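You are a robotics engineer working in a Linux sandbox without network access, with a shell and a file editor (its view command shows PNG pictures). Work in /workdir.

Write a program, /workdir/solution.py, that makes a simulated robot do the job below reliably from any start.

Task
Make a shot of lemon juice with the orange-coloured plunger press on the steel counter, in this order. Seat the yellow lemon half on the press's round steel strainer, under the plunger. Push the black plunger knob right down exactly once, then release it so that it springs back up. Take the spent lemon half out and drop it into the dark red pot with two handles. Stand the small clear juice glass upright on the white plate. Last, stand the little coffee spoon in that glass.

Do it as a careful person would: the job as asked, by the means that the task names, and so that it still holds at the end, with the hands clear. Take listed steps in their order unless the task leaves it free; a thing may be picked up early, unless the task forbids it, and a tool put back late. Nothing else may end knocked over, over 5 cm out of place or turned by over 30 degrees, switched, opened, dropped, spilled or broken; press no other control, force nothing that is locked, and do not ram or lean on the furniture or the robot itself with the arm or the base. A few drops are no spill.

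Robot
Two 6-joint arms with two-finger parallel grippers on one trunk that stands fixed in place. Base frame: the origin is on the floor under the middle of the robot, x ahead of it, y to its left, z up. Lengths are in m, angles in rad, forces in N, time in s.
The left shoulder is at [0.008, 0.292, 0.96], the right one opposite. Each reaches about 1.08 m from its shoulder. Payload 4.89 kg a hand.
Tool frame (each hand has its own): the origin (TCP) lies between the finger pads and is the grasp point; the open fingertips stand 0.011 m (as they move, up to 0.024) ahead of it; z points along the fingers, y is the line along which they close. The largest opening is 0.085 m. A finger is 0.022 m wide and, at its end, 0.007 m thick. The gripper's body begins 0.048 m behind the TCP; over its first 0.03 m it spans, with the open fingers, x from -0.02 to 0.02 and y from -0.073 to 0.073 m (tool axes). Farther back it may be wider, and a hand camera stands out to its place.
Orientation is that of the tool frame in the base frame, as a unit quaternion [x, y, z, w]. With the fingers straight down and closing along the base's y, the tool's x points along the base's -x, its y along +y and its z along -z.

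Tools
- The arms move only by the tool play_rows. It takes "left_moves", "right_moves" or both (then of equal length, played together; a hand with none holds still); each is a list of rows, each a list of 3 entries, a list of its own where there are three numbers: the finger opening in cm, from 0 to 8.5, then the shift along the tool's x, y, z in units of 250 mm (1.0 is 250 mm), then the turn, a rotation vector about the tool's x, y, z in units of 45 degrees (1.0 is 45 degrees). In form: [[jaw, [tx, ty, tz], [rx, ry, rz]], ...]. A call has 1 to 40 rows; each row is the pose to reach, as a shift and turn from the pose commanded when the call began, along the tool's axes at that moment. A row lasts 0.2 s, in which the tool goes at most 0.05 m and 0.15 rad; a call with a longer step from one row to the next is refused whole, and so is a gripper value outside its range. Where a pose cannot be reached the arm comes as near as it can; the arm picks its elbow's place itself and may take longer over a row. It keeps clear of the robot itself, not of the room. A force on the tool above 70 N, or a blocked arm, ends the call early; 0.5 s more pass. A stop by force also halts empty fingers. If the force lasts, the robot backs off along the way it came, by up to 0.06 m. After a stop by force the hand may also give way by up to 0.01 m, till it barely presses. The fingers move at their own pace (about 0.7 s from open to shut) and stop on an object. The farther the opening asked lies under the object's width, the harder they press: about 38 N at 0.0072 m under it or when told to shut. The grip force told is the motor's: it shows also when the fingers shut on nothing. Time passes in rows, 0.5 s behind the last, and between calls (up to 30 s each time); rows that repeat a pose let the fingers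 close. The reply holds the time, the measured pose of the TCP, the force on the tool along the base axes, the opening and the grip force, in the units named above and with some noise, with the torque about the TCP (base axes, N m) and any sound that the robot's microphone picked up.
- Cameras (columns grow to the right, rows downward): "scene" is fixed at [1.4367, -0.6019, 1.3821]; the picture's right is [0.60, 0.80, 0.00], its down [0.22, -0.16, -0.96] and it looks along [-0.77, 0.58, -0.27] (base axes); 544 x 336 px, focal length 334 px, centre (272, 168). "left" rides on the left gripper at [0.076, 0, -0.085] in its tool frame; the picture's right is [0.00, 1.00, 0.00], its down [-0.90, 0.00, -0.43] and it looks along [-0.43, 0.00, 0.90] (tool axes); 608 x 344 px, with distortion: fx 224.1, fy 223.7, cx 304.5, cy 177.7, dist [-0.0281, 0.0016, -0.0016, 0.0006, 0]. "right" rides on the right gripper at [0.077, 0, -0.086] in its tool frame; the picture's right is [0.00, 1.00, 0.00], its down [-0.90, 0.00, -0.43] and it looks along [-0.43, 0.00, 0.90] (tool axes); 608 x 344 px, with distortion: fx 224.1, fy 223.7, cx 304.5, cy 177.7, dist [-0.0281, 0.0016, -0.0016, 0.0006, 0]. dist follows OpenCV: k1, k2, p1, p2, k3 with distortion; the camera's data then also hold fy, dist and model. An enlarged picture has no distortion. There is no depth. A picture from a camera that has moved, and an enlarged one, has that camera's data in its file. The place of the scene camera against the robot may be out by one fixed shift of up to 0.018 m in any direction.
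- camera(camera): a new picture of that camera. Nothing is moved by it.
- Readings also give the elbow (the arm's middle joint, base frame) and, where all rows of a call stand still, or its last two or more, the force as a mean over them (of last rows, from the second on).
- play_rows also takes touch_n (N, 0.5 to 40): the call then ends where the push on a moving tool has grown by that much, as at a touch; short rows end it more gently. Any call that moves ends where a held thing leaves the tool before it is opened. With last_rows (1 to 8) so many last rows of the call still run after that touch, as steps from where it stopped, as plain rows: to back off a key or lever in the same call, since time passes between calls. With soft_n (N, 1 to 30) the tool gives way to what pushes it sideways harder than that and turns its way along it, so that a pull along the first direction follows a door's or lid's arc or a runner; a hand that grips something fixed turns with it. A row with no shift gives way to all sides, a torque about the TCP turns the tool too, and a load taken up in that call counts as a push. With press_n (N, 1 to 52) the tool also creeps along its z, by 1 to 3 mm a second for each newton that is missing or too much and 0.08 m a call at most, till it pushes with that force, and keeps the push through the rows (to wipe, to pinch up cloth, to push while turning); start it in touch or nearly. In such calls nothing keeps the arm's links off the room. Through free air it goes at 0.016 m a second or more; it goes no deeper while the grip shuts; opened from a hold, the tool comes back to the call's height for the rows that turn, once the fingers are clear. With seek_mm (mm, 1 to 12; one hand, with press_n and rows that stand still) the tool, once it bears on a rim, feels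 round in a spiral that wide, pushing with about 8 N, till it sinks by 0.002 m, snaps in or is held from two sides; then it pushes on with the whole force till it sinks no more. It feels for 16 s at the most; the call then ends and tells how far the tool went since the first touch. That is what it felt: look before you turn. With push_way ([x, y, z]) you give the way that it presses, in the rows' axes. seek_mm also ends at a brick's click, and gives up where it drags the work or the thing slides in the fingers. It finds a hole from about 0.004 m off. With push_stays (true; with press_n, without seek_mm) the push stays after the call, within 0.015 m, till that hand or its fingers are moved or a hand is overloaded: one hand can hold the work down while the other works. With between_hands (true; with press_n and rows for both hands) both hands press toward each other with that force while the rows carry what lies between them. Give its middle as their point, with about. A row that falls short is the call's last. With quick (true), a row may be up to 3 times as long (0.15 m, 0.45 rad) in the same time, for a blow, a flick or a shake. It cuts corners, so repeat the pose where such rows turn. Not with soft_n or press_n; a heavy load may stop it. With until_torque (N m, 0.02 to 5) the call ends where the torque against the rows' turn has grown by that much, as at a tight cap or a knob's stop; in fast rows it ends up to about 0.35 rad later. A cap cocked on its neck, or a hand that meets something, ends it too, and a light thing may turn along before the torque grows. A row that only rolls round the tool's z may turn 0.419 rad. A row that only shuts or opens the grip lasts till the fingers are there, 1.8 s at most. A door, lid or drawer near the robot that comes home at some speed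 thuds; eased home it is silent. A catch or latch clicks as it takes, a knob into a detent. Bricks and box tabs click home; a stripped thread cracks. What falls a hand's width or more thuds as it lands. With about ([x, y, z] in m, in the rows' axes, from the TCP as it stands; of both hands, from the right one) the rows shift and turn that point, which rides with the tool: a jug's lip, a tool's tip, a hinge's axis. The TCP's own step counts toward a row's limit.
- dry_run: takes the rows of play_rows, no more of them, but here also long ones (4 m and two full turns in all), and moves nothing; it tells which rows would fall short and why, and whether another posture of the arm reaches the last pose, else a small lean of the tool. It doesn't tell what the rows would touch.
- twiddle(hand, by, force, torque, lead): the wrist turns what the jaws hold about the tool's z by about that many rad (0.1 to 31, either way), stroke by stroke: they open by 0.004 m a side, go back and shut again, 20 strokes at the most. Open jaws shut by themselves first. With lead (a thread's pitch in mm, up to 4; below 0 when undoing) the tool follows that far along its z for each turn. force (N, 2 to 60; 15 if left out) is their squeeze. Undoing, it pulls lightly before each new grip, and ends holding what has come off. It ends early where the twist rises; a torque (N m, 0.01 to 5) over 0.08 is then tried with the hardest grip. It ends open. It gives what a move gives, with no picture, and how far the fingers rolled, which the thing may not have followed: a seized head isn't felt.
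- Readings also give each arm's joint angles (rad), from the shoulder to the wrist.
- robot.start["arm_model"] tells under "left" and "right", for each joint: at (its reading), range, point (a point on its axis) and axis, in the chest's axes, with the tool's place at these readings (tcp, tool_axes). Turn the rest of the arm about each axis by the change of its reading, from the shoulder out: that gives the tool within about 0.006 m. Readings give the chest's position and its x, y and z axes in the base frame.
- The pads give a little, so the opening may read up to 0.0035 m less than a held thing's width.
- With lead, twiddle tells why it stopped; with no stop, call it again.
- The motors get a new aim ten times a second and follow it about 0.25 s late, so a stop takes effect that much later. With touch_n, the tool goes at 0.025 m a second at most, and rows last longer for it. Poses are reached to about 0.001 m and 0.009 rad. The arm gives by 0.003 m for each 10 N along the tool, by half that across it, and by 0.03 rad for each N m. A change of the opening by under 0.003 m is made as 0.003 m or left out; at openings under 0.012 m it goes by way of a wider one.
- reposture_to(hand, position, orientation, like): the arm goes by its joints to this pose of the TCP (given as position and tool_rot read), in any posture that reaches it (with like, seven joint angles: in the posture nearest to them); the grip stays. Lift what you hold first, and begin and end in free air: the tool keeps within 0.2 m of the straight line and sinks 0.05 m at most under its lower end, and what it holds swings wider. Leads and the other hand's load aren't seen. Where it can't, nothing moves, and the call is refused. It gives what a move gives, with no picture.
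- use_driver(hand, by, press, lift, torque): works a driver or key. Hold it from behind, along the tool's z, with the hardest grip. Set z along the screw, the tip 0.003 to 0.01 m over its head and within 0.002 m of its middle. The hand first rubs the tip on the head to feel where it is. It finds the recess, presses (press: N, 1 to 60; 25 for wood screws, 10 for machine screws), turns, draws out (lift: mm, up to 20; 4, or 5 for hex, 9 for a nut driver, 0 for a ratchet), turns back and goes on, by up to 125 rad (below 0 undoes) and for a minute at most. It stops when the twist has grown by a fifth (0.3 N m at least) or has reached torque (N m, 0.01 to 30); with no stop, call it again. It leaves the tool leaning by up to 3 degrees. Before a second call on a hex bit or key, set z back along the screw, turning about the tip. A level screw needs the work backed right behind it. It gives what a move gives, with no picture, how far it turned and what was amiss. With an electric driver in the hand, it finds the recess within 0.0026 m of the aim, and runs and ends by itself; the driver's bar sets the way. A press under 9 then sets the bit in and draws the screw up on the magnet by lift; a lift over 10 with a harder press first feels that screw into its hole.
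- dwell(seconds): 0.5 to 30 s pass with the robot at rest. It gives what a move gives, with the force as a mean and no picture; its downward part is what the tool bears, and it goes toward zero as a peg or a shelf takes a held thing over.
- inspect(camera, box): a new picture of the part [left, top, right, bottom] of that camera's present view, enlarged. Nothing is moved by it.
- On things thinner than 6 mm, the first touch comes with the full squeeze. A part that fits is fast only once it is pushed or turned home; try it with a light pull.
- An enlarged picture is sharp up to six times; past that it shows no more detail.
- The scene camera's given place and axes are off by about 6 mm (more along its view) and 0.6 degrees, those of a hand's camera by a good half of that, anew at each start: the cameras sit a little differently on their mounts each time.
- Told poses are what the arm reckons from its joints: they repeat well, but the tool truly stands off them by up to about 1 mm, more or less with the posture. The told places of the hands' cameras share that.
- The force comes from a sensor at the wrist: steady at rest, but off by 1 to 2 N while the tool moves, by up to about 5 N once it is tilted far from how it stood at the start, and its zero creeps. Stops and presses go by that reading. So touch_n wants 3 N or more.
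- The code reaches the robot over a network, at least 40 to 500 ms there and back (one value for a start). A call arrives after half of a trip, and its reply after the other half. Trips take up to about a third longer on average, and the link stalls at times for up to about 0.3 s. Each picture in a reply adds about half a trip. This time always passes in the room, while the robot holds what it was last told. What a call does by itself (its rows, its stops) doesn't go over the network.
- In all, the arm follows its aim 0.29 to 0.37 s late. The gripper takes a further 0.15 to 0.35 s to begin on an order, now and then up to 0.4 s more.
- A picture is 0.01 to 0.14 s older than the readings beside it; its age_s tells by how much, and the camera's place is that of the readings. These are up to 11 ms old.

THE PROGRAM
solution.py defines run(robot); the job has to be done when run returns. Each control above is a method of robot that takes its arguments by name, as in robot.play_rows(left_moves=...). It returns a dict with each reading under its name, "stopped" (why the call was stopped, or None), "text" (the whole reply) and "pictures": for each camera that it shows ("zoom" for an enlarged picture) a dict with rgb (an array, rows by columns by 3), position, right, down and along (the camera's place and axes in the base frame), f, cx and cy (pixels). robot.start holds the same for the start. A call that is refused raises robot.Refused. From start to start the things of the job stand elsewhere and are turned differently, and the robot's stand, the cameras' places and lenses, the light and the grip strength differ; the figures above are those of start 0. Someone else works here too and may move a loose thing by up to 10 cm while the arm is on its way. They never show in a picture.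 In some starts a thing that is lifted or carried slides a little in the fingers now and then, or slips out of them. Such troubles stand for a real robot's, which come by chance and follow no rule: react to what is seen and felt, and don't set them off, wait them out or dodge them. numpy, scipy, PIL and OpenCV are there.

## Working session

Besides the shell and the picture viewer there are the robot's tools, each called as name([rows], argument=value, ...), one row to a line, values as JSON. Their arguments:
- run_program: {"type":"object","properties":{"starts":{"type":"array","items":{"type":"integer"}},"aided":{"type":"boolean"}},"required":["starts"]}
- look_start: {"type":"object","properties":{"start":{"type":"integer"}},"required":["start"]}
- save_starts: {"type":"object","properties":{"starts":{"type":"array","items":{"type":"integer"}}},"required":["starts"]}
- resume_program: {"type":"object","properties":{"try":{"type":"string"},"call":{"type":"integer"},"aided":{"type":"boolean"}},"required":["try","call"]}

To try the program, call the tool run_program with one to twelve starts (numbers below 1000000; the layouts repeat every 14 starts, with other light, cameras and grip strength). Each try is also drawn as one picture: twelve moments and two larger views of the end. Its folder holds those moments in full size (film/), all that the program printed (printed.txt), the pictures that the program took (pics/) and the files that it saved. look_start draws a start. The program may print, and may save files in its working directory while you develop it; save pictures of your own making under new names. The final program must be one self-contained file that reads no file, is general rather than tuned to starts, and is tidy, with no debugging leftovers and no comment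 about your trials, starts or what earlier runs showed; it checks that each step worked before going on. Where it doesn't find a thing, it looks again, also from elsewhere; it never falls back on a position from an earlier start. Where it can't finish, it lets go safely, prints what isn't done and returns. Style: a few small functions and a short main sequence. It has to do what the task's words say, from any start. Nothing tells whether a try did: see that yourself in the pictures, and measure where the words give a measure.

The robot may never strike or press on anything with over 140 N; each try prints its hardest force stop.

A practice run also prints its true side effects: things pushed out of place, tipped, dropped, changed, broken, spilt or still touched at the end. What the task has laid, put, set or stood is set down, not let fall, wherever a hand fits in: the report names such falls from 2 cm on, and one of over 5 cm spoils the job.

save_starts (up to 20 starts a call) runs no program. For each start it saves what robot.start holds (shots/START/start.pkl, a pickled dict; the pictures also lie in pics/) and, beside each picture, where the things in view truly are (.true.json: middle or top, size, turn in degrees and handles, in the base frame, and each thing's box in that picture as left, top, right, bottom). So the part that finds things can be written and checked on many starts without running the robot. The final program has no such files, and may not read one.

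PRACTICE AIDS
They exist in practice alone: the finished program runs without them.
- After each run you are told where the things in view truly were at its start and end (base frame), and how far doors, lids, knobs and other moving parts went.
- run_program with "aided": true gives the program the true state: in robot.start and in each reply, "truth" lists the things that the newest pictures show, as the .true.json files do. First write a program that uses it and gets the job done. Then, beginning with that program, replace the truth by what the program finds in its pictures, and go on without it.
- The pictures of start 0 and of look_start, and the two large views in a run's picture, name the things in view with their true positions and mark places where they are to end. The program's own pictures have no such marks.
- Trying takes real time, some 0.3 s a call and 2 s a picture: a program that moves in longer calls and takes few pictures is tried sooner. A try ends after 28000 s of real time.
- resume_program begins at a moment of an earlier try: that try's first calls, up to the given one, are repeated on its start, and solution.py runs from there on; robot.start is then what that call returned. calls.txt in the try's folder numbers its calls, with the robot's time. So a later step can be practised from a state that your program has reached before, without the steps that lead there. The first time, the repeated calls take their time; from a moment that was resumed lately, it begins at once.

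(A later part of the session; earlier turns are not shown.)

View /tmp/m.png

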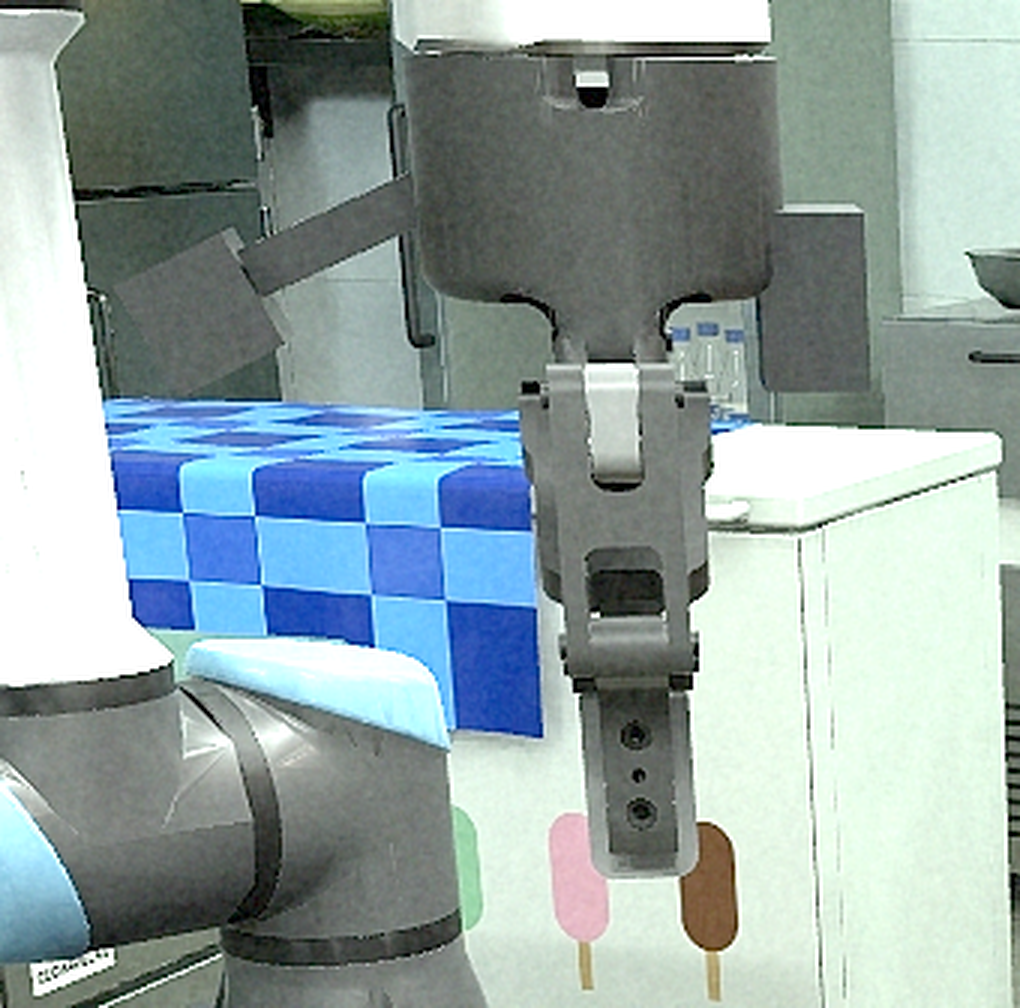

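```bash
cd /workdir && cat > dev/kin.py <<'E'
import numpy as np
UP = np.array([0.0, 0.0, 1.0])
BASE = np.array([0.06, -0.42, 0.96])
UPPER, FORE, OFFSET, LINK, HAND = 0.425, 0.392, 0.134, 0.1, 0.242
LOW = np.array([-2.9, -1.6, 0.2, -1.1, -2.9, -3.02])
HIGH = np.array([2.9, 1.9, 2.7, 4.7, 2.9, 3.02])
MIRROR = {'right': np.array([1, 1, 1]), 'left': np.array([1, -1, 1])}

def heading(a):
    return np.array([np.cos(a), np.sin(a), 0.0])

def aim(azimuth, pitch, camera_up=True):
    z = heading(azimuth) * np.cos(pitch) - UP * np.sin(pitch)
    x = (heading(azimuth) * np.sin(pitch) + UP * np.cos(pitch)) * (1 if camera_up else -1)
    return np.column_stack([x, np.cross(z, x), z])

def forward(side, q):
    out, inward = heading(q[0]), heading(q[0] + np.pi / 2)
    elbow = BASE + UPPER * (np.sin(q[1]) * out + np.cos(q[1]) * UP)
    end = elbow + FORE * (np.sin(q[1] + q[2]) * out + np.cos(q[1] + q[2]) * UP)
    a = q[3] - q[1] - q[2]
    n = np.cos(a) * out + np.sin(a) * UP
    z = np.sin(q[4]) * (np.sin(a) * out - np.cos(a) * UP) + np.cos(q[4]) * inward
    x = -n * np.cos(q[5]) - np.cross(z, n) * np.sin(q[5])
    w1 = end + OFFSET * inward
    w2 = w1 + LINK * n
    m = MIRROR[side]
    x, z = x * m, z * m
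    pts = np.array([elbow, end - 0.02*inward, w1, w1 - 0.015 * n, w2]) * m
    return w2 * m + HAND * z, np.column_stack([x, np.cross(z, x), z]), pts

def inverse(side, p, R, flip=False):
    m = MIRROR[side]
    x, z = R[:, 0] * m, R[:, 2] * m
    w2 = p * m - HAND * z - BASE
    q0 = np.arctan2(w2[1], w2[0]) - np.arcsin(min(1, OFFSET / np.hypot(w2[0], w2[1])))
    out, inward = heading(q0), heading(q0 + np.pi / 2)
    s = -1 if flip else 1
    q4 = s * np.arccos(np.clip(z @ inward, -1, 1))
    a = np.arctan2(s * z @ out, -s * z[2])
    n = np.cos(a) * out + np.sin(a) * UP
    r, h = (w2 - LINK * n) @ out, (w2 - LINK * n)[2]
    c = (r * r + h * h - UPPER ** 2 - FORE ** 2) / (2 * UPPER * FORE)
    if abs(c) > 1:
        return None
    q2 = np.arccos(c)
    q1 = np.arctan2(r, h) - np.arctan2(FORE * np.sin(q2), UPPER + FORE * c)
    q3 = (a + q1 + q2 + 1.34) % (2 * np.pi) - 1.34
    q = np.array([q0, q1, q2, q3, q4, np.arctan2(-x @ np.cross(z, n), -x @ n)])
    return q if np.all((q > LOW) & (q < HIGH)) else None

if __name__=='__main__':
    import pickle
    from scipy.spatial.transform import Rotation as Rot
    for i in (0,5,9):
        s=pickle.load(open(f'shots/{i}/start.pkl','rb'))
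        for side in MIRROR:
            q=np.delete(s[side+'_joint angles'],2)
            p,R,_=forward(side,q)
            print((p-s[side+'_position']).round(4),Rot.from_matrix(R.T@Rot.from_quat(s[side+'_tool_rot']).as_matrix()).as_rotvec().round(3),(inverse(side,p,R)-q).round(5))
    p,R,_=forward('right',[-0.115, 0.134,  1.408, 1.541, 1.571, 0.997]); print(p,Rot.from_matrix(R).as_quat())
E
python3 dev/kin.py
cat > dev/feas.py <<'E'
import numpy as np, json, sys
sys.path.insert(0,'dev')
from kin import *
def box(x0,x1,y0,y1,z0,z1,n=(3,3,3)):
    return np.array(np.meshgrid(np.linspace(x0,x1,n[0]),np.linspace(y0,y1,n[1]),np.linspace(z0,z1,n[2]))).reshape(3,-1).T
def hand_pts(jaw):
    tip=0.011+0.013*np.sqrt(max(0,1-(jaw/0.085)**2))
    P=[]
    for s in (1,-1):
        P.append(box(-.011,.011,s*jaw/2,s*(jaw/2+0.008),tip,tip-0.038,(2,2,4)))
        P.append(box(-.015,.015,s*jaw/2,s*(jaw/2+0.032),tip-0.05,tip-0.05,(2,3,1)))
    P.append(box(-.02,.02,-.073,.073,-.048,-.095,(2,9,4)))
    a=np.linspace(0,2*np.pi,16,endpoint=False)
    for z in (-.106,-.13,-.16,-.2): P.append(np.c_[.0385*np.cos(a),.0385*np.sin(a),z+0*a])
    P.append(box(-.055,-.037,-.018,.018,-.084,-.122,(2,2,3)))
    for x,z in ((.1,-.108),(.0757,-.119),(.066,-.097),(.0916,-.0854),(.079,-.091)):
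        P.append(box(x,x,-.015,.015,z,z,(1,3,1)))
    for x,z in ((.045,-.113),(.055,-.109),(.065,-.104)):
        P.append(box(x,x,-.007,.007,z,z,(1,2,1)))
    return np.vstack(P)
def cyl(P,c,r,z0,z1):
    a=np.hypot(P[:,0]-c[0],P[:,1]-c[1])-r; b=np.abs(P[:,2]-(z0+z1)/2)-(z1-z0)/2
    return np.hypot(np.maximum(a,0),np.maximum(b,0))+np.minimum(np.maximum(a,b),0)
def dist(P,W,skip=()):
    S=W['press']; r=np.hypot(P[:,0]-S[0],P[:,1]-S[1])
    d=dict(counter=np.hypot(np.maximum(S[0]-0.245-P[:,0],0),np.maximum(P[:,2]-0.88,0))+np.minimum(P[:,2]-0.88,0)*(P[:,0]>S[0]-0.245),
      base=cyl(P,S,.087,.8,.897),
      funnel=np.maximum(cyl(P,S,.058,.998,1.04),(r-0.007)*0.574-(P[:,2]-.998)*0.819),
      cup=np.maximum(cyl(P,S,.043,1.125,1.152),(r-0.043)*0.7+(P[:,2]-1.132)*0.7),
      collar=cyl(P,S,.02,1.15,1.185),rod=cyl(P,S,.008,1.15,1.28),knob=cyl(P,S,.03,1.275,1.295),
      post=cyl(P,S+[.0965,0,0],.015,.8,1.185),
      pot=cyl(P,W['pot'],.1,.8,1.0),pothandles=cyl(P,W['pot'],.145,.95,.975),plate=cyl(P,W['plate'],.11,.8,.91))
    return {k:v for k,v in d.items() if k not in skip}
def clear(side,p,R,flip,W,jaw,skip=()):
    q=inverse(side,p,R,flip)
    if q is None: return -1,'ik'
    _,_,j=forward(side,q)
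    H=p+hand_pts(jaw)@R.T
    A=np.vstack([np.linspace(j[0],j[1],8),np.linspace(j[1],j[2],4),np.linspace(j[3],j[4],4)])
    o={k:v.min() for k,v in dist(H,W,skip).items()}
    o.update({'arm-'+k:v.min()-0.045 for k,v in dist(A,W).items()})
    k=min(o,key=o.get); return o[k],k
def worlds():
    for i in range(14):
        th={}
        for c in ['left','right','scene']:
            for t in json.load(open(f'shots/{i}/pics/000_{c}.true.json'))['things']: th[t['name']]=t
        yield i,dict(press=np.array(th['citrus press strainer']['top']),pot=np.array(th['enamel pot']['centre']),plate=np.array(th['serving platter']['centre']),glass=np.array(th['small glass']['centre']),lemon=np.array(th['lemon half']['centre']))
if __name__=='__main__':
  for i,W in worlds():
    for name,G in (('own',W['glass']),('back',W['press']+[.045,0,0])):
      res=[]
      for side in ('right','left'):
        for flip in (False,True):
            best=(-1,)
            for az in range(-70,71,10):
                for th in ((5,10,15) if flip else (20,25,30)):
                    R=aim(np.radians(az),np.radians(th))
                    for z in (.945,.955,.965,.975):
                        c=min(clear(side,np.array([*g[:2],z])-0.012*heading(np.radians(az)),R,flip,W,0.08) for g in (G,W['press']))
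                        if c[0]>best[0]: best=(round(c[0],3),c[1],az,th,z)
            res.append(f"{side[0]}{'B' if flip else 'A'} "+' '.join(map(str,best)))
      print(i,name,(G-W['press'])[:2].round(3),' | '.join(res))
E
python3 dev/feas.py
```

```text
[ 0.0005 -0.0005 -0.0006] [-0.002 -0.001 -0.002] [ 0.  0. -0. -0.  0.  0.]
[ 0.0004  0.0002 -0.0003] [ 0.001 -0.001  0.   ] [-0. -0.  0.  0.  0. -0.]
[-0.0001  0.0003 -0.0002] [-0.  0.  0.] [0. 0. 0. 0. 0. 0.]
[ 0.0006 -0.     -0.0003] [0. 0. 0.] [ 0. -0.  0.  0.  0.  0.]
[ 0.0001 -0.0006  0.0004] [ 0.     0.001 -0.   ] [ 0. -0.  0.  0.  0.  0.]
[-0.0001 -0.0008  0.0006] [-0.001  0.002 -0.   ] [ 0.  0.  0. -0.  0.  0.]
[ 0.62012342 -0.3498583   1.15037678] [ 5.27792825e-01  8.49372988e-01 -3.05515393e-04 -4.08694277e-04]
0 own [0.043 0.01 ] rA 0.01 funnel -30 20 0.955 | rB 0.007 post 50 5 0.975 | lA 0.006 post 50 20 0.955 | lB 0.018 funnel -40 5 0.965
0 back [0.045 0.   ] rA 0.005 funnel 50 30 0.945 | rB 0.013 post 50 10 0.965 | lA 0.01 funnel 50 20 0.955 | lB 0.013 post -50 10 0.965
1 own [0. 0.] rA 0.024 funnel -50 20 0.955 | rB 0.032 funnel 40 10 0.965 | lA 0.024 funnel 30 20 0.955 | lB 0.032 funnel 20 10 0.965
1 back [0.045 0.   ] rA 0.009 funnel 50 25 0.955 | rB 0.013 post 50 10 0.965 | lA 0.008 funnel 40 20 0.955 | lB 0.013 post -50 10 0.965
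2 own [0.022 0.032] rA 0.024 funnel -50 20 0.955 | rB 0.021 funnel -20 5 0.965 | lA 0.022 arm-counter -60 20 0.965 | lB 0.026 funnel -30 15 0.955
2 back [0.045 0.   ] rA 0.01 funnel -50 20 0.955 | rB 0.013 post 50 10 0.965 | lA 0.009 funnel -50 25 0.955 | lB 0.014 post -50 5 0.965
3 own [0. 0.] rA 0.024 funnel -40 20 0.955 | rB 0.032 funnel 30 10 0.965 | lA 0.024 funnel 30 20 0.955 | lB 0.032 funnel 20 10 0.965
3 back [0.045 0.   ] rA 0.008 funnel -40 20 0.955 | rB 0.013 post 50 10 0.965 | lA 0.008 funnel 40 20 0.955 | lB 0.009 funnel -40 15 0.965
4 own [-0.043 -0.008] rA 0.024 funnel -20 20 0.955 | rB 0.032 funnel 50 10 0.965 | lA 0.024 funnel 50 20 0.955 | lB 0.032 funnel 30 10 0.965
4 back [0.045 0.   ] rA 0.005 funnel 50 30 0.945 | rB 0.014 post 50 5 0.965 | lA 0.01 funnel 50 20 0.955 | lB 0.009 funnel -40 15 0.965
5 own [0.017 0.035] rA 0.024 funnel -40 20 0.955 | rB 0.024 base -20 10 0.955 | lA 0.014 funnel 10 25 0.955 | lB 0.026 funnel -30 15 0.955
5 back [0.045 0.   ] rA 0.008 funnel -40 20 0.955 | rB 0.013 post 50 10 0.965 | lA 0.008 funnel 40 20 0.955 | lB 0.012 funnel -40 5 0.965
6 own [0.016 0.034] rA 0.023 funnel -30 20 0.965 | rB 0.024 base -20 10 0.955 | lA 0.015 funnel 10 25 0.955 | lB 0.026 funnel -20 15 0.955
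6 back [0.045 0.   ] rA 0.009 funnel 50 25 0.955 | rB 0.014 post 50 5 0.965 | lA 0.0 funnel 0 20 0.955 | lB 0.006 funnel -30 5 0.965
7 own [0. 0.] rA 0.024 funnel -60 20 0.955 | rB 0.032 funnel 10 10 0.965 | lA 0.024 funnel 30 20 0.955 | lB 0.032 funnel 10 10 0.965
7 back [0.045 0.   ] rA 0.01 funnel -50 20 0.955 | rB 0.013 post 50 10 0.965 | lA 0.006 arm-counter -40 20 0.955 | lB 0.014 post -50 5 0.965
8 own [-0.047  0.008] rA 0.021 funnel 60 30 0.955 | rB 0.021 plate 20 5 0.975 | lA 0.021 funnel 40 30 0.955 | lB 0.024 pothandles 10 15 0.965
8 back [0.045 0.   ] rA 0.0 funnel 40 30 0.945 | rB -1 | lA -0.002 funnel 30 30 0.945 | lB 0.006 funnel 0 10 0.965
9 own [0. 0.] rA 0.023 funnel 70 20 0.965 | rB 0.032 funnel 60 10 0.965 | lA 0.024 funnel 30 20 0.955 | lB 0.032 funnel 20 10 0.965
9 back [0.045 0.   ] rA 0.009 funnel 50 25 0.955 | rB 0.014 post 50 5 0.965 | lA 0.01 funnel 50 20 0.955 | lB 0.007 funnel -10 10 0.965
10 own [0. 0.] rA 0.024 funnel -40 20 0.955 | rB 0.032 funnel 60 10 0.965 | lA 0.024 funnel 30 20 0.955 | lB 0.032 funnel 10 10 0.965
10 back [0.045 0.   ] rA 0.01 arm-counter 50 20 0.955 | rB 0.014 post 50 5 0.965 | lA 0.003 funnel 20 20 0.955 | lB 0.009 funnel -40 10 0.965
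11 own [0.017 0.036] rA 0.024 funnel -40 20 0.955 | rB 0.022 funnel -20 5 0.965 | lA 0.016 funnel 0 25 0.955 | lB 0.026 funnel -20 15 0.955
11 back [0.045 0.   ] rA 0.009 funnel 50 25 0.955 | rB 0.014 post 50 5 0.965 | lA 0.008 funnel 40 20 0.955 | lB 0.014 post -50 5 0.965
12 own [-0.039  0.007] rA 0.023 funnel -10 20 0.965 | rB 0.032 funnel 30 10 0.965 | lA 0.024 funnel 40 20 0.955 | lB 0.032 funnel 20 10 0.965
12 back [0.045 0.   ] rA 0.005 funnel 50 30 0.945 | rB 0.012 funnel 40 5 0.965 | lA 0.008 funnel 40 20 0.955 | lB 0.014 post -50 5 0.965
13 own [-0.034 -0.015] rA 0.023 funnel -20 20 0.965 | rB 0.032 funnel 10 10 0.965 | lA 0.023 funnel 50 20 0.965 | lB 0.032 funnel 10 10 0.965
13 back [0.045 0.   ] rA 0.005 funnel 50 30 0.945 | rB 0.009 plate 40 5 0.965 | lA 0.007 arm-pothandles -40 20 0.955 | lB 0.012 funnel -40 5 0.965
```

```bash
cd /workdir && cat > dev/motion.py <<'E'
"""Make a shot of lemon juice with the plunger press and serve it on the plate with a spoon."""
from itertools import product

import cv2
import numpy as np
from scipy import ndimage, optimize
from scipy.spatial.transform import Rotation as Rot

UP = np.array([0.0, 0.0, 1.0])
DEG = np.pi / 180

COUNTER = 0.88
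BASE_TOP, BASE_R = COUNTER + 0.012, 0.087
GRATE, STRAINER_RIM, STRAINER_R = COUNTER + 0.154, COUNTER + 0.16, 0.058
KNOB_TOP, STROKE = COUNTER + 0.415, 0.086
PLATE_FLOOR, PLATE_RIM, PLATE_R = COUNTER + 0.009, COUNTER + 0.028, 0.107
POT_RIM, POT_R = COUNTER + 0.12, 0.1
LEMON_R = 0.029
GLASS_H, GLASS_R = 0.1, 0.033
OPEN = 0.085

SHOULDER = np.array([0.06, -0.42, 0.96])
UPPER_ARM, FOREARM, WRIST_OFFSET, WRIST_LINK, HAND = 0.425, 0.392, 0.134, 0.1, 0.242
JOINT_LOW = np.array([-2.9, -1.6, 0.25, -1.1, 0.3, -3.02])
JOINT_HIGH = np.array([2.9, 1.9, 2.7, 4.7, 2.8, 3.02])


class Trouble(Exception):
    """A step did not work."""


def heading(angle):
    return np.array([np.cos(angle), np.sin(angle), 0.0])


def at(point, z):
    return np.array([point[0], point[1], z])


def apart(a, b):
    return np.hypot(a[0] - b[0], a[1] - b[1])


def aim(azimuth, pitch, camera=1):
    """Tool axes for fingers that close level; the camera is above them (1) or below (-1)."""
    z = heading(azimuth) * np.cos(pitch) - UP * np.sin(pitch)
    x = camera * (heading(azimuth) * np.sin(pitch) + UP * np.cos(pitch))
    return np.column_stack([x, np.cross(z, x), z])


def line(start, end, step=0.04, turn=0.13):
    """Poses along the straight way between two poses, without the first."""
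    (p0, R0), (p1, R1) = start, end
    spin = Rot.from_matrix(R0.T @ R1).as_rotvec()
    n = int(np.ceil(max(1, np.linalg.norm(p1 - p0) / step, np.linalg.norm(spin) / turn)))
    return [(p0 + (p1 - p0) * t, R0 @ Rot.from_rotvec(spin * t).as_matrix()) for t in np.arange(1, n + 1) / n]


def route(poses, **pace):
    return [pose for a, b in zip(poses, poses[1:]) for pose in line(a, b, **pace)]


def tip_reach(opening):
    """How far the fingertips stand ahead of the TCP."""
    return 0.011 + 0.013 * np.sqrt(max(0.0, 1 - (opening / OPEN) ** 2))


class Arm:
    def __init__(self, robot, side):
        self.robot, self.side, self.jaw = robot, side, OPEN
        self.mirror = np.array([1, 1 if side == 'right' else -1, 1])
        self.read(robot.start)

    def read(self, reply):
        self.p = np.array(reply[self.side + '_position'])
        self.R = Rot.from_quat(reply[self.side + '_tool_rot']).as_matrix()
        self.q = np.delete(reply[self.side + '_joint angles'], 2)
        self.force = np.array(reply[self.side + '_contact_force'])
        self.width = reply[self.side + '_gripper_width']

    def forward(self, q):
        """The tool's place and axes, and points along the forearm and wrist."""
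        out, inward = heading(q[0]), heading(q[0] + np.pi / 2)
        elbow = SHOULDER + UPPER_ARM * (np.sin(q[1]) * out + np.cos(q[1]) * UP)
        end = elbow + FOREARM * (np.sin(q[1] + q[2]) * out + np.cos(q[1] + q[2]) * UP)
        slope = q[3] - q[1] - q[2]
        link = np.cos(slope) * out + np.sin(slope) * UP
        z = np.sin(q[4]) * np.cross(inward, link) + np.cos(q[4]) * inward
        x = -link * np.cos(q[5]) - np.cross(z, link) * np.sin(q[5])
        wrist = end + WRIST_OFFSET * inward
        bones = np.vstack([np.linspace(elbow, end, 8), np.linspace(end - 0.02 * inward, wrist, 4),
                           np.linspace(wrist - 0.015 * link, wrist + WRIST_LINK * link, 4)]) * self.mirror
        x, z = x * self.mirror, z * self.mirror
        return bones[-1] + HAND * z, np.column_stack([x, np.cross(z, x), z]), bones

    def inverse(self, p, R):
        """Joint angles for a pose with the elbow up, or None."""
        x, z = R[:, 0] * self.mirror, R[:, 2] * self.mirror
        centre = p * self.mirror - HAND * z - SHOULDER
        swing = np.arctan2(centre[1], centre[0]) - np.arcsin(min(1, WRIST_OFFSET / np.hypot(*centre[:2])))
        out = heading(swing)
        slope = np.arctan2(z @ out, -z[2])
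        link = np.cos(slope) * out + np.sin(slope) * UP
        wrist = centre - WRIST_LINK * link
        far, high = wrist @ out, wrist[2]
        bend = np.arccos(np.clip((far ** 2 + high ** 2 - UPPER_ARM ** 2 - FOREARM ** 2) / (2 * UPPER_ARM * FOREARM), -1, 1))
        lean = np.arctan2(far, high) - np.arctan2(FOREARM * np.sin(bend), UPPER_ARM + FOREARM * np.cos(bend))
        q = np.array([swing, lean, bend, slope + lean + bend, np.arccos(z @ heading(swing + np.pi / 2)),
                      np.arctan2(-x @ np.cross(z, link), -x @ link)])
        return q if np.all((q > JOINT_LOW) & (q < JOINT_HIGH)) else None

    def play(self, poses, jaw=None, **options):
        """Run through poses; tells why the arm stopped early, or None."""
        self.jaw = self.jaw if jaw is None else jaw
        for first in range(0, len(poses), 22):
            rows = [[float(100 * self.jaw), (self.R.T @ (p - self.p) / 0.25).tolist(),
                     (Rot.from_matrix(self.R.T @ R).as_rotvec() / (45 * DEG)).tolist()]
                    for p, R in poses[first:first + 22]]
            reply = self.robot.play_rows(**{self.side + '_moves': rows}, **options)
            self.read(reply)
            log(self, reply, poses[first:first + 22][-1], options)
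            if reply['stopped']:
                return reply['stopped']
        return None

    def go(self, *poses, jaw=None, step=0.04, turn=0.13, **options):
        return self.play(route([(self.p, self.R), *poses], step=step, turn=turn), jaw, **options)

    def shift(self, by, **options):
        return self.go((self.p + by, self.R), **options)

    def grip(self, jaw):
        self.play([(self.p, self.R)] * 4, jaw)

    def swing(self, *stations):
        """Poses along the way by the joints through the given joint angles."""
        poses, stations = [], [self.q, *stations]
        for a, b in zip(stations, stations[1:]):
            change = np.abs(b - a)
            n = int(np.ceil(max(1, np.linalg.norm(change[:3]) / 0.04, np.linalg.norm(change) / 0.11)))
            poses += [self.forward(q)[:2] for q in np.linspace(a, b, n + 1)[1:]]
        return route([(self.p, self.R), *poses], step=0.048, turn=0.145)


def grid(*ranges):
    return np.array(list(product(*[np.linspace(*r) for r in ranges])))


def hand_outline(opening):
    """Points on the fingers, the gripper's body, its connector box and the camera, in the tool frame."""
    tip, half = tip_reach(opening), opening / 2
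    finger = np.vstack([grid((-0.011, 0.011, 2), (half, half + 0.008, 2), (tip, tip - 0.038, 4)),
                        grid((-0.015, 0.015, 2), (half, half + 0.032, 3), (tip - 0.05, tip - 0.05, 1))])
    barrel = [0.0385 * heading(a) + z * UP for a in np.arange(16) * np.pi / 8 for z in (-0.106, -0.13, -0.16, -0.2)]
    camera = [(x, y, z) for x, z in ((0.1, -0.108), (0.076, -0.119), (0.066, -0.097), (0.079, -0.091), (0.092, -0.085))
              for y in (-0.015, 0, 0.015)]
    stalk = [(x, 0, z) for x, z in ((0.045, -0.113), (0.055, -0.109))]
    return np.vstack([finger, finger * [1, -1, 1], grid((-0.02, 0.02, 2), (-0.073, 0.073, 9), (-0.048, -0.095, 4)),
                      barrel, grid((-0.055, -0.037, 2), (-0.018, 0.018, 2), (-0.084, -0.122, 3)), camera, stalk])


def distance(points, places):
    """How far each point is from the counter, the press, the pot and the plate's rim."""
    z = points[:, 2]

    def radius(centre):
        return np.hypot(points[:, 0] - centre[0], points[:, 1] - centre[1])

    def cylinder(centre, r, bottom, top):
        a, b = radius(centre) - r, np.maximum(z - COUNTER - top, COUNTER + bottom - z)
        return np.hypot(np.maximum(a, 0), np.maximum(b, 0)) + np.minimum(np.maximum(a, b), 0)

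    gaps = [z - COUNTER]
    if 'press' in places:
        press = places['press']
        gaps += [cylinder(press, BASE_R, -1, 0.017), cylinder(press, 0.02, 0.27, 0.305),
                 cylinder(press, 0.008, 0.27, 0.4), cylinder(press, 0.03, 0.395, 0.415),
                 cylinder(places['post'], 0.015, -1, 0.305),
                 np.maximum(cylinder(press, STRAINER_R, 0.118, 0.16),
                            0.574 * (radius(press) - 0.007) - 0.819 * (z - COUNTER - 0.118)),
                 np.maximum(cylinder(press, 0.043, 0.245, 0.272), 0.7 * (radius(press) - 0.043 + z - COUNTER - 0.252))]
    if 'pot' in places:
        gaps += [cylinder(places['pot'], POT_R, -1, 0.12), cylinder(places['pot'], 0.145, 0.07, 0.095)]
    if 'plate' in places:
        gaps += [np.maximum(cylinder(places['plate'], 0.11, -1, 0.028),
                            0.9 * (z - PLATE_RIM) + 0.44 * (0.11 - radius(places['plate'])))]
    return np.min(gaps, axis=0)


def clearance(arm, poses, places, opening=OPEN, fingers=True):
    """The least gap between arm and things along the poses; -1 where the arm cannot follow them."""
    outline, points, bones, last = hand_outline(opening), [], [], None
    outline = outline if fingers else outline[outline[:, 2] < -0.02]
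    for p, R in poses:
        q = arm.inverse(p, R)
        if q is None or (last is not None and abs(q[5] - last[5]) > 2):
            return -1.0
        last = q
        points.append(p + outline @ R.T)
        bones.append(arm.forward(q)[2])
    return min(distance(np.vstack(points), places).min(), distance(np.vstack(bones), places).min() - 0.048)
E
cat > dev/plans_test.py <<'E'
import sys,time
sys.path.insert(0,'dev')
exec(open('dev/motion.py').read())
from feas import worlds
import pickle
class Rb: pass
def pinch(base,az,pitch,camera=1,lift=0.002,ahead=0.002):
    R=aim(az,pitch,camera)
    corner=R@np.array([-0.011*camera,0,tip_reach(2*LEMON_R)])
    return base+ahead*heading(az)+lift*UP-corner,R
for i,W in worlds():
    rb=Rb(); rb.start=pickle.load(open(f'shots/{i}/start.pkl','rb'))
    arms={s:Arm(rb,s) for s in ('left','right')}
    W['post']=W['press']+[.0965,0,0]
    a=arms['right']
    out=[]
    for th in (30,33,36,39,42):
        pk=[(az,round(clearance(a,[pinch(at(W['lemon'],PLATE_FLOOR),az*DEG,th*DEG)],W,0.07,False),3)) for az in range(-60,90,10)]
        st=[(az,round(clearance(a,[pinch(at(W['press'],GRATE),az*DEG,th*DEG)],W,0.07,False),3)) for az in range(-60,90,10)]
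        f=lambda L:(max(c for _,c in L),[z for z,c in L if c>max(c for _,c in L)-0.002])
        if th in(33,39): print(i,th,'pick',*f(pk),'seat',*f(st))
E
python3 dev/plans_test.py
```

```text
0 33 pick 0.016 [-60] seat 0.01 [-40, -30, -20, -10, 0, 10, 40, 50, 60, 70, 80]
0 39 pick 0.024 [-60] seat -0.003 [-30, -20, -10, 0, 10, 30, 40, 50, 60, 70, 80]
1 33 pick 0.009 [-60, -50, -40, -30, -20, -10, 20, 30, 40, 50, 60, 70, 80] seat 0.01 [-50, -40, -30, -20, -10, 0, 10, 40, 50, 60, 70, 80]
1 39 pick 0.014 [-60, -50, -40, -30, -20, -10, 0, 20, 30, 40, 50, 60, 70, 80] seat -0.003 [-50, -40, -30, -20, -10, 0, 10, 40, 50, 60, 70, 80]
2 33 pick 0.01 [-60, -50, -20, -10, 30, 40, 50, 70, 80] seat 0.01 [-50, -40, -30, -20, -10, 0, 30, 40, 50, 60, 70, 80]
2 39 pick 0.014 [-60, -50, -40, -30, -20, -10, 10, 20, 30, 40, 50, 60, 70, 80] seat -0.003 [-50, -40, -30, -20, -10, 0, 30, 40, 50, 60, 70, 80]
3 33 pick 0.019 [60, 70, 80] seat 0.01 [-50, -40, -30, -20, -10, 0, 30, 40, 50, 60, 70, 80]
3 39 pick 0.03 [60, 70] seat -0.003 [-50, -40, -30, -20, -10, 0, 10, 30, 40, 50, 60, 70, 80]
4 33 pick 0.012 [80] seat 0.01 [-10, 0, 10, 20, 50, 60, 70, 80]
4 39 pick 0.02 [80] seat -0.003 [-10, 0, 10, 20, 40, 50, 60, 70, 80]
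5 33 pick 0.009 [-60, -50, -40, -30, -20, -10, 20, 30, 40, 50, 60, 70] seat 0.01 [-60, -50, -40, -30, -20, -10, 0, 30, 40, 50, 60, 70, 80]
5 39 pick 0.014 [-60, -50, -40, -30, -20, -10, 20, 30, 40, 50, 60, 70, 80] seat -0.003 [-60, -50, -40, -30, -20, -10, 0, 30, 40, 50, 60, 70, 80]
6 33 pick 0.019 [10, 20, 30] seat 0.01 [-50, -40, -30, -20, -10, 0, 30, 40, 50, 60, 70, 80]
6 39 pick 0.03 [20, 30] seat -0.003 [-50, -40, -30, -20, -10, 0, 20, 30, 40, 50, 60, 70, 80]
7 33 pick 0.015 [80] seat 0.01 [-50, -40, -30, -20, -10, 0, 30, 40, 50, 60, 70, 80]
7 39 pick 0.023 [80] seat -0.003 [-50, -40, -30, -20, -10, 0, 30, 40, 50, 60, 70, 80]
8 33 pick 0.019 [70, 80] seat 0.01 [10, 40, 50]
8 39 pick 0.03 [70, 80] seat -0.003 [40]
9 33 pick 0.009 [20, 30, 40, 50, 60, 70, 80] seat 0.01 [-50, -40, -30, -20, -10, 0, 10, 40, 50, 60, 70, 80]
9 39 pick 0.014 [-40, -30, -20, -10, 20, 30, 40, 50, 60, 70, 80] seat -0.003 [-40, -30, -20, -10, 0, 10, 40, 50, 60, 70, 80]
10 33 pick 0.019 [20] seat 0.01 [-30, -20, -10, 0, 30, 40, 50, 60, 70, 80]
10 39 pick 0.027 [20] seat -0.003 [-30, -20, -10, 0, 30, 40, 50, 60, 70, 80]
11 33 pick 0.02 [10] seat 0.01 [-50, -40, -30, -20, -10, 0, 10, 40, 50, 60, 70, 80]
11 39 pick 0.03 [10] seat -0.003 [-50, -40, -30, -20, -10, 0, 10, 40, 50, 60, 70, 80]
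12 33 pick 0.02 [80] seat 0.01 [-10, 0, 10, 40, 50, 60, 70, 80]
12 39 pick 0.03 [80] seat -0.003 [-10, 0, 10, 40, 50, 60, 70]
13 33 pick 0.01 [-60, -50, -40, -20, -10, 0, 40, 50, 60, 70, 80] seat 0.01 [-10, 0, 10, 40, 50, 60, 70, 80]
13 39 pick 0.014 [-60, -50, -40, -30, -20, -10, 0, 30, 40, 50, 60, 70, 80] seat -0.003 [-10, 0, 10, 40, 50, 60, 70]
```

```bash
cd /workdir && cat > dev/aided.py <<'E'


def log(arm, reply, goal, options):
    print(f"  t={reply['t']:.1f} {arm.side} p={arm.p.round(4)} err={((arm.p - goal[0]) * 1000).round(1)} F={arm.force.round(1)} w={arm.width}",
          options or '', reply['stopped'] or '', [l for l in reply['text'].split('\n') if 'sound' in l or 'heard' in l] or '')


NAMES = {'press': 'citrus press strainer', 'pot': 'enamel pot', 'plate': 'serving platter', 'lemon': 'lemon half',
         'glass': 'small glass', 'spoon': 'coffee spoon'}


class Cell:
    def __init__(self, robot):
        self.robot = robot
        self.left, self.right = Arm(robot, 'left'), Arm(robot, 'right')
        self.places, self.truth = {}, {}
        self.note(robot.start)

    def note(self, reply):
        for t in reply.get('truth', []):
            self.truth[t['name']] = t
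        for k, n in NAMES.items():
            if n in self.truth:
                self.places[k] = np.array(self.truth[n].get('centre', self.truth[n].get('top')))
        self.places['post'] = self.places['press'] + [0.0965, 0, 0]

    def snap(self, arm, label, target=None, size=0.1):
        if target is None:
            r = self.robot.camera(camera=arm.side)
        else:
            c = self.robot.start['pictures'][arm.side]
            R0 = Rot.from_quat(self.robot.start[arm.side + '_tool_rot']).as_matrix()
            p0 = np.array(self.robot.start[arm.side + '_position'])
            d = R0 @ arm.R.T @ (target - arm.p) + p0 - c['position']
            z = d @ c['along']
            u, v = c['cx'] + c['f'] * (d @ c['right']) / z, c['cy'] + c['f'] * (d @ c['down']) / z
            h = max(29, size * c['f'] / z)
            box = [int(max(0, u - h)), int(max(0, v - h)), int(min(608, u + h)), int(min(344, v + h))]
            r = self.robot.inspect(camera=arm.side, box=box)
        self.note(r)
        print('PIC', label, [(t['name'], t.get('centre'), t.get('size'), t.get('tilt'), t.get('now')) for t in r.get('truth', []) if t['name'] in ('lemon half', 'small glass', 'coffee spoon', 'citrus press plunger')])
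        return r

    def best(self, options, opening=OPEN, fingers=True, enough=0.03):
        scored = [(min(enough, clearance(arm, route(poses, step=0.05, turn=0.3) + poses[:1][:0], self.places, opening, fingers),
                       clearance(arm, poses[:1], self.places, opening, fingers)) - cost, arm, poses) for arm, poses, cost in options]
        score, arm, poses = max(scored, key=lambda s: s[0])
        z = poses[-1][1][:, 2]
        print('plan', arm.side, round(score, 4), 'az', round(np.arctan2(z[1], z[0]) / DEG), 'pitch', round(-np.arcsin(z[2]) / DEG), poses[-1][0].round(3))
        if score < -0.02:
            raise Trouble('no way to reach')
        return arm, poses

    def travel(self, arm, pose, jaw=None):
        other = self.left if arm is self.right else self.right
        if np.abs(other.q - PARK)[:3].max() > 0.1:
            other.play(other.swing(PARK))
        q = arm.inverse(*pose)
        way = arm.swing(q)
        if clearance(arm, way, self.places) < 0.02:
            print('via park')
            way = arm.swing(np.r_[PARK[:5], q[5]], q)
        arm.play(way + [pose], jaw)


PARK = np.array([-0.15, -0.35, 1.75, 2.0, 1.57, 0.0])
AZIMUTHS = np.arange(-60, 81, 10) * DEG


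def radial_cost(arm, azimuth, point):
    d = point - SHOULDER * arm.mirror
    return 0.004 * abs(azimuth - np.arctan2(d[1], d[0]) - 0.2 * arm.mirror[1])


def pinch(base, azimuth, pitch, lift=0.002):
    R = aim(azimuth, pitch)
    return base + 0.002 * heading(azimuth) + lift * UP - R @ [-0.011, 0, tip_reach(2 * LEMON_R)], R


def moved(pose, by):
    return pose[0] + by, pose[1]


def level(R):
    z = R[:, 2] * [1, 1, 0]
    return z / np.linalg.norm(z)


def centre_glass(cell):
    glass, press = cell.places['glass'], cell.places['press']
    def options():
        for az, pitch, z in product(AZIMUTHS, np.array([20, 25, 30]) * DEG, (0.065, 0.075, 0.085)):
            grasp = at(glass, COUNTER + z) - 0.012 * heading(az), aim(az, pitch)
            yield cell.right, [moved(grasp, -0.11 * heading(az)), grasp, moved(grasp, at(press - glass, 0.002))], radial_cost(cell.right, az, glass)
    arm, (ready, grasp, goal) = cell.best(options(), 0.08)
    cell.travel(arm, ready, 0.085)
    cell.snap(arm, 'glass-ready')
    cell.snap(arm, 'glass-ready-zoom', at(glass, 0.93), 0.09)
    if apart(glass, press) < 0.008:
        return
    arm.go(moved(grasp, -0.05 * level(arm.R)), jaw=0.08)
    arm.go(grasp, touch_n=5)
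    cell.snap(arm, 'glass-grasp')
    arm.grip(0.04)
    arm.go(moved(grasp, 0.002 * UP), goal, step=0.004, touch_n=8)
    arm.shift(-0.002 * UP, step=0.001, touch_n=4)
    arm.grip(0.08)
    arm.shift(-0.11 * level(arm.R), step=0.02)
    cell.snap(arm, 'glass-centred-zoom', at(press, 0.93), 0.09)


def seat_lemon(cell):
    lemon, press = at(cell.places['lemon'], PLATE_FLOOR), at(cell.places['press'], GRATE)
    arm = cell.right
    def picks():
        for az in AZIMUTHS:
            grasp = pinch(lemon, az, 37 * DEG)
            yield arm, [moved(grasp, 0.08 * UP - 0.04 * heading(az)), grasp], radial_cost(arm, az, lemon) + 0.02 * (arm.inverse(*grasp) is None or arm.inverse(*grasp)[5] < 0)
    arm, (ready, grasp) = cell.best(picks(), 0.075, False)
    cell.travel(arm, ready, 0.076)
    cell.snap(arm, 'lemon-ready')
    cell.snap(arm, 'lemon-ready-zoom', lemon, 0.07)
    arm.go(moved(grasp, 0.035 * UP))
    arm.go(grasp, step=0.003, touch_n=4)
    cell.snap(arm, 'lemon-grasp')
    arm.grip(0.053)
    arm.shift(0.05 * UP, step=0.015)
    cell.snap(arm, 'lemon-held')
    here = arm.p, arm.R
    def seats():
        for az in AZIMUTHS:
            seat = pinch(press, az, 31 * DEG, 0.004)
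            over = moved(seat, 0.016 * UP - 0.004 * heading(az))
            front = moved(over, -0.11 * heading(az))
            yield arm, [here, (at(here[0], front[0][2]), here[1]), front, over, seat], radial_cost(arm, az, press)
    arm, (_, up, front, over, seat) = cell.best(seats(), 0.075, False)
    arm.go(up, front, step=0.03)
    cell.snap(arm, 'strainer-front')
    arm.go(moved(over, -0.04 * level(over[1])))
    arm.go(over, touch_n=5)
    arm.go(moved(seat, -0.002 * UP), step=0.0015, touch_n=3)
    cell.snap(cell.left, 'seated-from-left', press, 0.16)
    arm.grip(0.074)
    arm.go(moved((arm.p, arm.R), 0.008 * UP - 0.02 * level(arm.R)), front, step=0.015)
    cell.snap(arm, 'seated')


def push_plunger(cell):
    knob = at(cell.places['press'], KNOB_TOP)
    def options():
        for arm, az, pitch in product((cell.left, cell.right), AZIMUTHS, np.array([15, 25]) * DEG):
            R = aim(az, pitch, -1)
            touch = knob - R @ [0.011, 0, tip_reach(0)], R
            if arm.inverse(*moved(touch, -0.1 * UP)) is not None:
                yield arm, [moved(touch, 0.025 * UP - 0.1 * heading(az)), moved(touch, 0.025 * UP)], radial_cost(arm, az, knob) + 0.01 * apart(knob, SHOULDER * arm.mirror)
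    arm, (ready, over) = cell.best(options(), 0.0, False)
    cell.travel(arm, ready, 0.0)
    arm.go(over)
    arm.shift(-0.035 * UP, step=0.003, touch_n=3)
    for i in range(10):
        arm.shift(-0.0085 * UP, step=0.004)
        if i in (4, 7, 9):
            cell.snap(cell.left if arm is cell.right else cell.right, 'pressing', at(knob, 1.05), 0.18)
        if arm.force[2] > 50:
            break
    for i in range(5):
        if arm.force[2] > 50:
            break
        arm.shift(-0.002 * UP, step=0.002)
    cell.robot.dwell(seconds=2)
    cell.snap(cell.left if arm is cell.right else cell.right, 'pressed', at(knob, 1.05), 0.18)
    arm.go(over, step=0.02)
    arm.go(ready)
    cell.snap(cell.left if arm is cell.right else cell.right, 'released', at(knob, 1.05), 0.18)


def run(robot):
    cell = Cell(robot)
    for arm in (cell.left, cell.right):
        arm.play(arm.swing(PARK))
        cell.snap(arm, 'park')
    centre_glass(cell)
    seat_lemon(cell)
    push_plunger(cell)
E
cat dev/motion.py dev/aided.py > solution.py; python3 - <<'E'
import pickle
exec(open('/workdir/solution.py').read())
class Rb: pass
rb=Rb(); rb.start=pickle.load(open('/workdir/shots/0/start.pkl','rb'))
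a=Arm(rb,'right'); print(a.forward(PARK)[:2])
for az in (10,50):
  print(a.inverse(*pinch(np.array([.88,.04,1.034]),az*DEG,31*DEG)))
E
```

```text
(array([ 0.53463283, -0.35601707,  1.28259361]), array([[-8.16067986e-01,  1.48993494e-01,  5.58420972e-01],
       [ 1.23336613e-01,  9.88837958e-01, -8.35917052e-02],
       [-5.64642473e-01,  6.57236795e-04, -8.25335353e-01]]))
[ 0.42616333  0.82593085  1.14428688  2.98573065  1.78587101 -3.00995271]
[0.22545148 0.80880784 1.16199283 2.89606518 1.02763806 2.77036675]
```

run_program(starts=[0], aided=true)

```text
start 0: the program ran to its end; ended at 123 s after 67 calls; force stops 2, the hardest at 120 N; side effects: spilled 18 ml or g; something was spilt; picture: runs/004_start0/film.png
truly, at the start (base frame, m): lemon half middle [0.744, -0.206, 0.902], turned -83.0 degrees; citrus press strainer top [0.88, 0.04, 1.034], turned 90.0 degrees; citrus press plunger middle [0.88, 0.04, 1.193], slid to -0.0 (shut 0.0, open 0.086); enamel pot middle [0.774, 0.434, 0.94], turned -40.0 degrees; small glass middle [0.923, 0.05, 0.942], turned -157.0 degrees; serving platter middle [0.739, -0.167, 0.894], turned -83.0 degrees; coffee spoon middle [0.716, -0.408, 0.885], turned 67.0 degrees
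truly, at the end (base frame, m): lemon half middle [0.88, 0.041, 1.044], turned -62.0 degrees; citrus press strainer top [0.88, 0.04, 1.034], turned 90.0 degrees; citrus press plunger middle [0.88, 0.04, 1.193], slid to -0.0 (shut 0.0, open 0.086); enamel pot middle [0.774, 0.434, 0.94], turned -40.0 degrees; small glass middle [0.923, 0.05, 0.942], turned -157.0 degrees; serving platter middle [0.739, -0.167, 0.894], turned -83.0 degrees; coffee spoon middle [0.716, -0.408, 0.885], turned 67.0 degrees; cup middle [0.992, 0.374, 1.493], turned -30.0 degrees; cup middle [1.113, 0.376, 1.493], turned -21.0 degrees
truly, parts that move: citrus press plunger slides from 0 (shut) to 86 (open) mm: -0 at the start, -0 to 73.6 on the way, -0 at the end; brava sauce pump head slides from 0 (shut) to 30 (open) mm: -0 at the start, -0 to -0 on the way, -0 at the end; alioli pump head slides from 0 (shut) to 30 (open) mm: -0 at the start, -0 to -0 on the way, -0 at the end; napkin drawer slides from 0 (shut) to 400 (open) mm: 0 at the start, 0 to 0 on the way, 0 at the end
half', [0.88, 0.041, 1.047], [0.058, 0.058, 0.027], 0, None), ('citrus press plunger', [0.88, 0.04, 1.15], None, None, 0.0432), ('small glass', [0.923, 0.05, 0.942], [0.066, 0.066, 0.1], 0, None), ('coffee spoon', [0.716, -0.408, 0.885], [0.119, 0.025, 0.01], 0, None)]
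  t=104.8 left p=[0.8641 0.0532 1.2602] err=[0.  0.1 0.7] F=[-0.3  2.5 11. ] w=0.0   
  t=106.2 left p=[0.8639 0.0533 1.252 ] err=[-0.2  0.1  0.3] F=[ 0.2  2.3 11.9] w=0.0   
  t=107.6 left p=[0.864  0.0532 1.246 ] err=[ 0.1 -0.1  2.5] F=[ 1.5  2.1 16.2] w=0.0   
PIC pressing [('lemon half', [0.88, 0.041, 1.047], [0.058, 0.058, 0.027], 0, None), ('citrus press plunger', [0.88, 0.04, 1.128], None, None, 0.0648), ('small glass', [0.923, 0.05, 0.942], [0.066, 0.066, 0.1], 0, None), ('coffee spoon', [0.716, -0.408, 0.885], [0.119, 0.025, 0.01], 0, None)]
  t=109.2 left p=[0.8639 0.0534 1.2445] err=[-0.1  0.2  7. ] F=[ 6.9 -0.1 30.6] w=0.0   
  t=110.5 left p=[0.8635 0.0534 1.2411] err=[-0.4  0.   5.1] F=[10.2 -0.6 38.9] w=0.0   
PIC pressing [('lemon half', [0.88, 0.041, 1.045], [0.058, 0.058, 0.027], 0, None), ('citrus press plunger', [0.88, 0.04, 1.124], None, None, 0.0694), ('small glass', [0.923, 0.05, 0.942], [0.066, 0.066, 0.1], 0, None), ('coffee spoon', [0.716, -0.408, 0.885], [0.119, 0.025, 0.01], 0, None)]
  t=111.9 left p=[0.8633 0.0534 1.2399] err=[-0.2  0.   0.8] F=[11.4 -1.  41.3] w=0.0   
  t=113.1 left p=[0.8636 0.0535 1.2392] err=[0.3 0.1 1.3] F=[12.  -0.9 43.4] w=0.0   
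  t=114.3 left p=[0.8632 0.0535 1.2384] err=[-0.4  0.   1.2] F=[12.5 -1.2 45.5] w=0.0   
  t=115.4 left p=[0.8631 0.0533 1.2373] err=[-0.1 -0.2  0.9] F=[13.6 -1.5 48.5] w=0.0   
  t=116.6 left p=[0.8632 0.0536 1.2362] err=[0.1 0.3 0.9] F=[17.6 -3.4 51. ] w=0.0   
PIC pressed [('lemon half', [0.88, 0.041, 1.043], [0.058, 0.058, 0.027], 0, None), ('citrus press plunger', [0.88, 0.04, 1.12], None, None, 0.0736), ('small glass', [0.923, 0.05, 0.942], [0.066, 0.066, 0.1], 0, None), ('coffee spoon', [0.716, -0.408, 0.885], [0.119, 0.025, 0.01], 0, None)]
  t=121.4 left p=[0.8703 0.0501 1.3115] err=[  5.9  -3.  -25.3] F=[-4.2  3.5  2.6] w=0.0   
  t=122.8 left p=[0.7883 0.1175 1.3349] err=[ 0.5  0.2 -1.9] F=[-3.8  3.3  1.5] w=0.0   
PIC released [('lemon half', [0.88, 0.041, 1.044], [0.058, 0.058, 0.027], 0, None), ('citrus press plunger', [0.88, 0.04, 1.193], None, None, -0.0), ('small glass', [0.923, 0.05, 0.942], [0.066, 0.066, 0.1], 0, None), ('coffee spoon', [0.716, -0.408, 0.885], [0.119, 0.025, 0.01], 0, None)]
```

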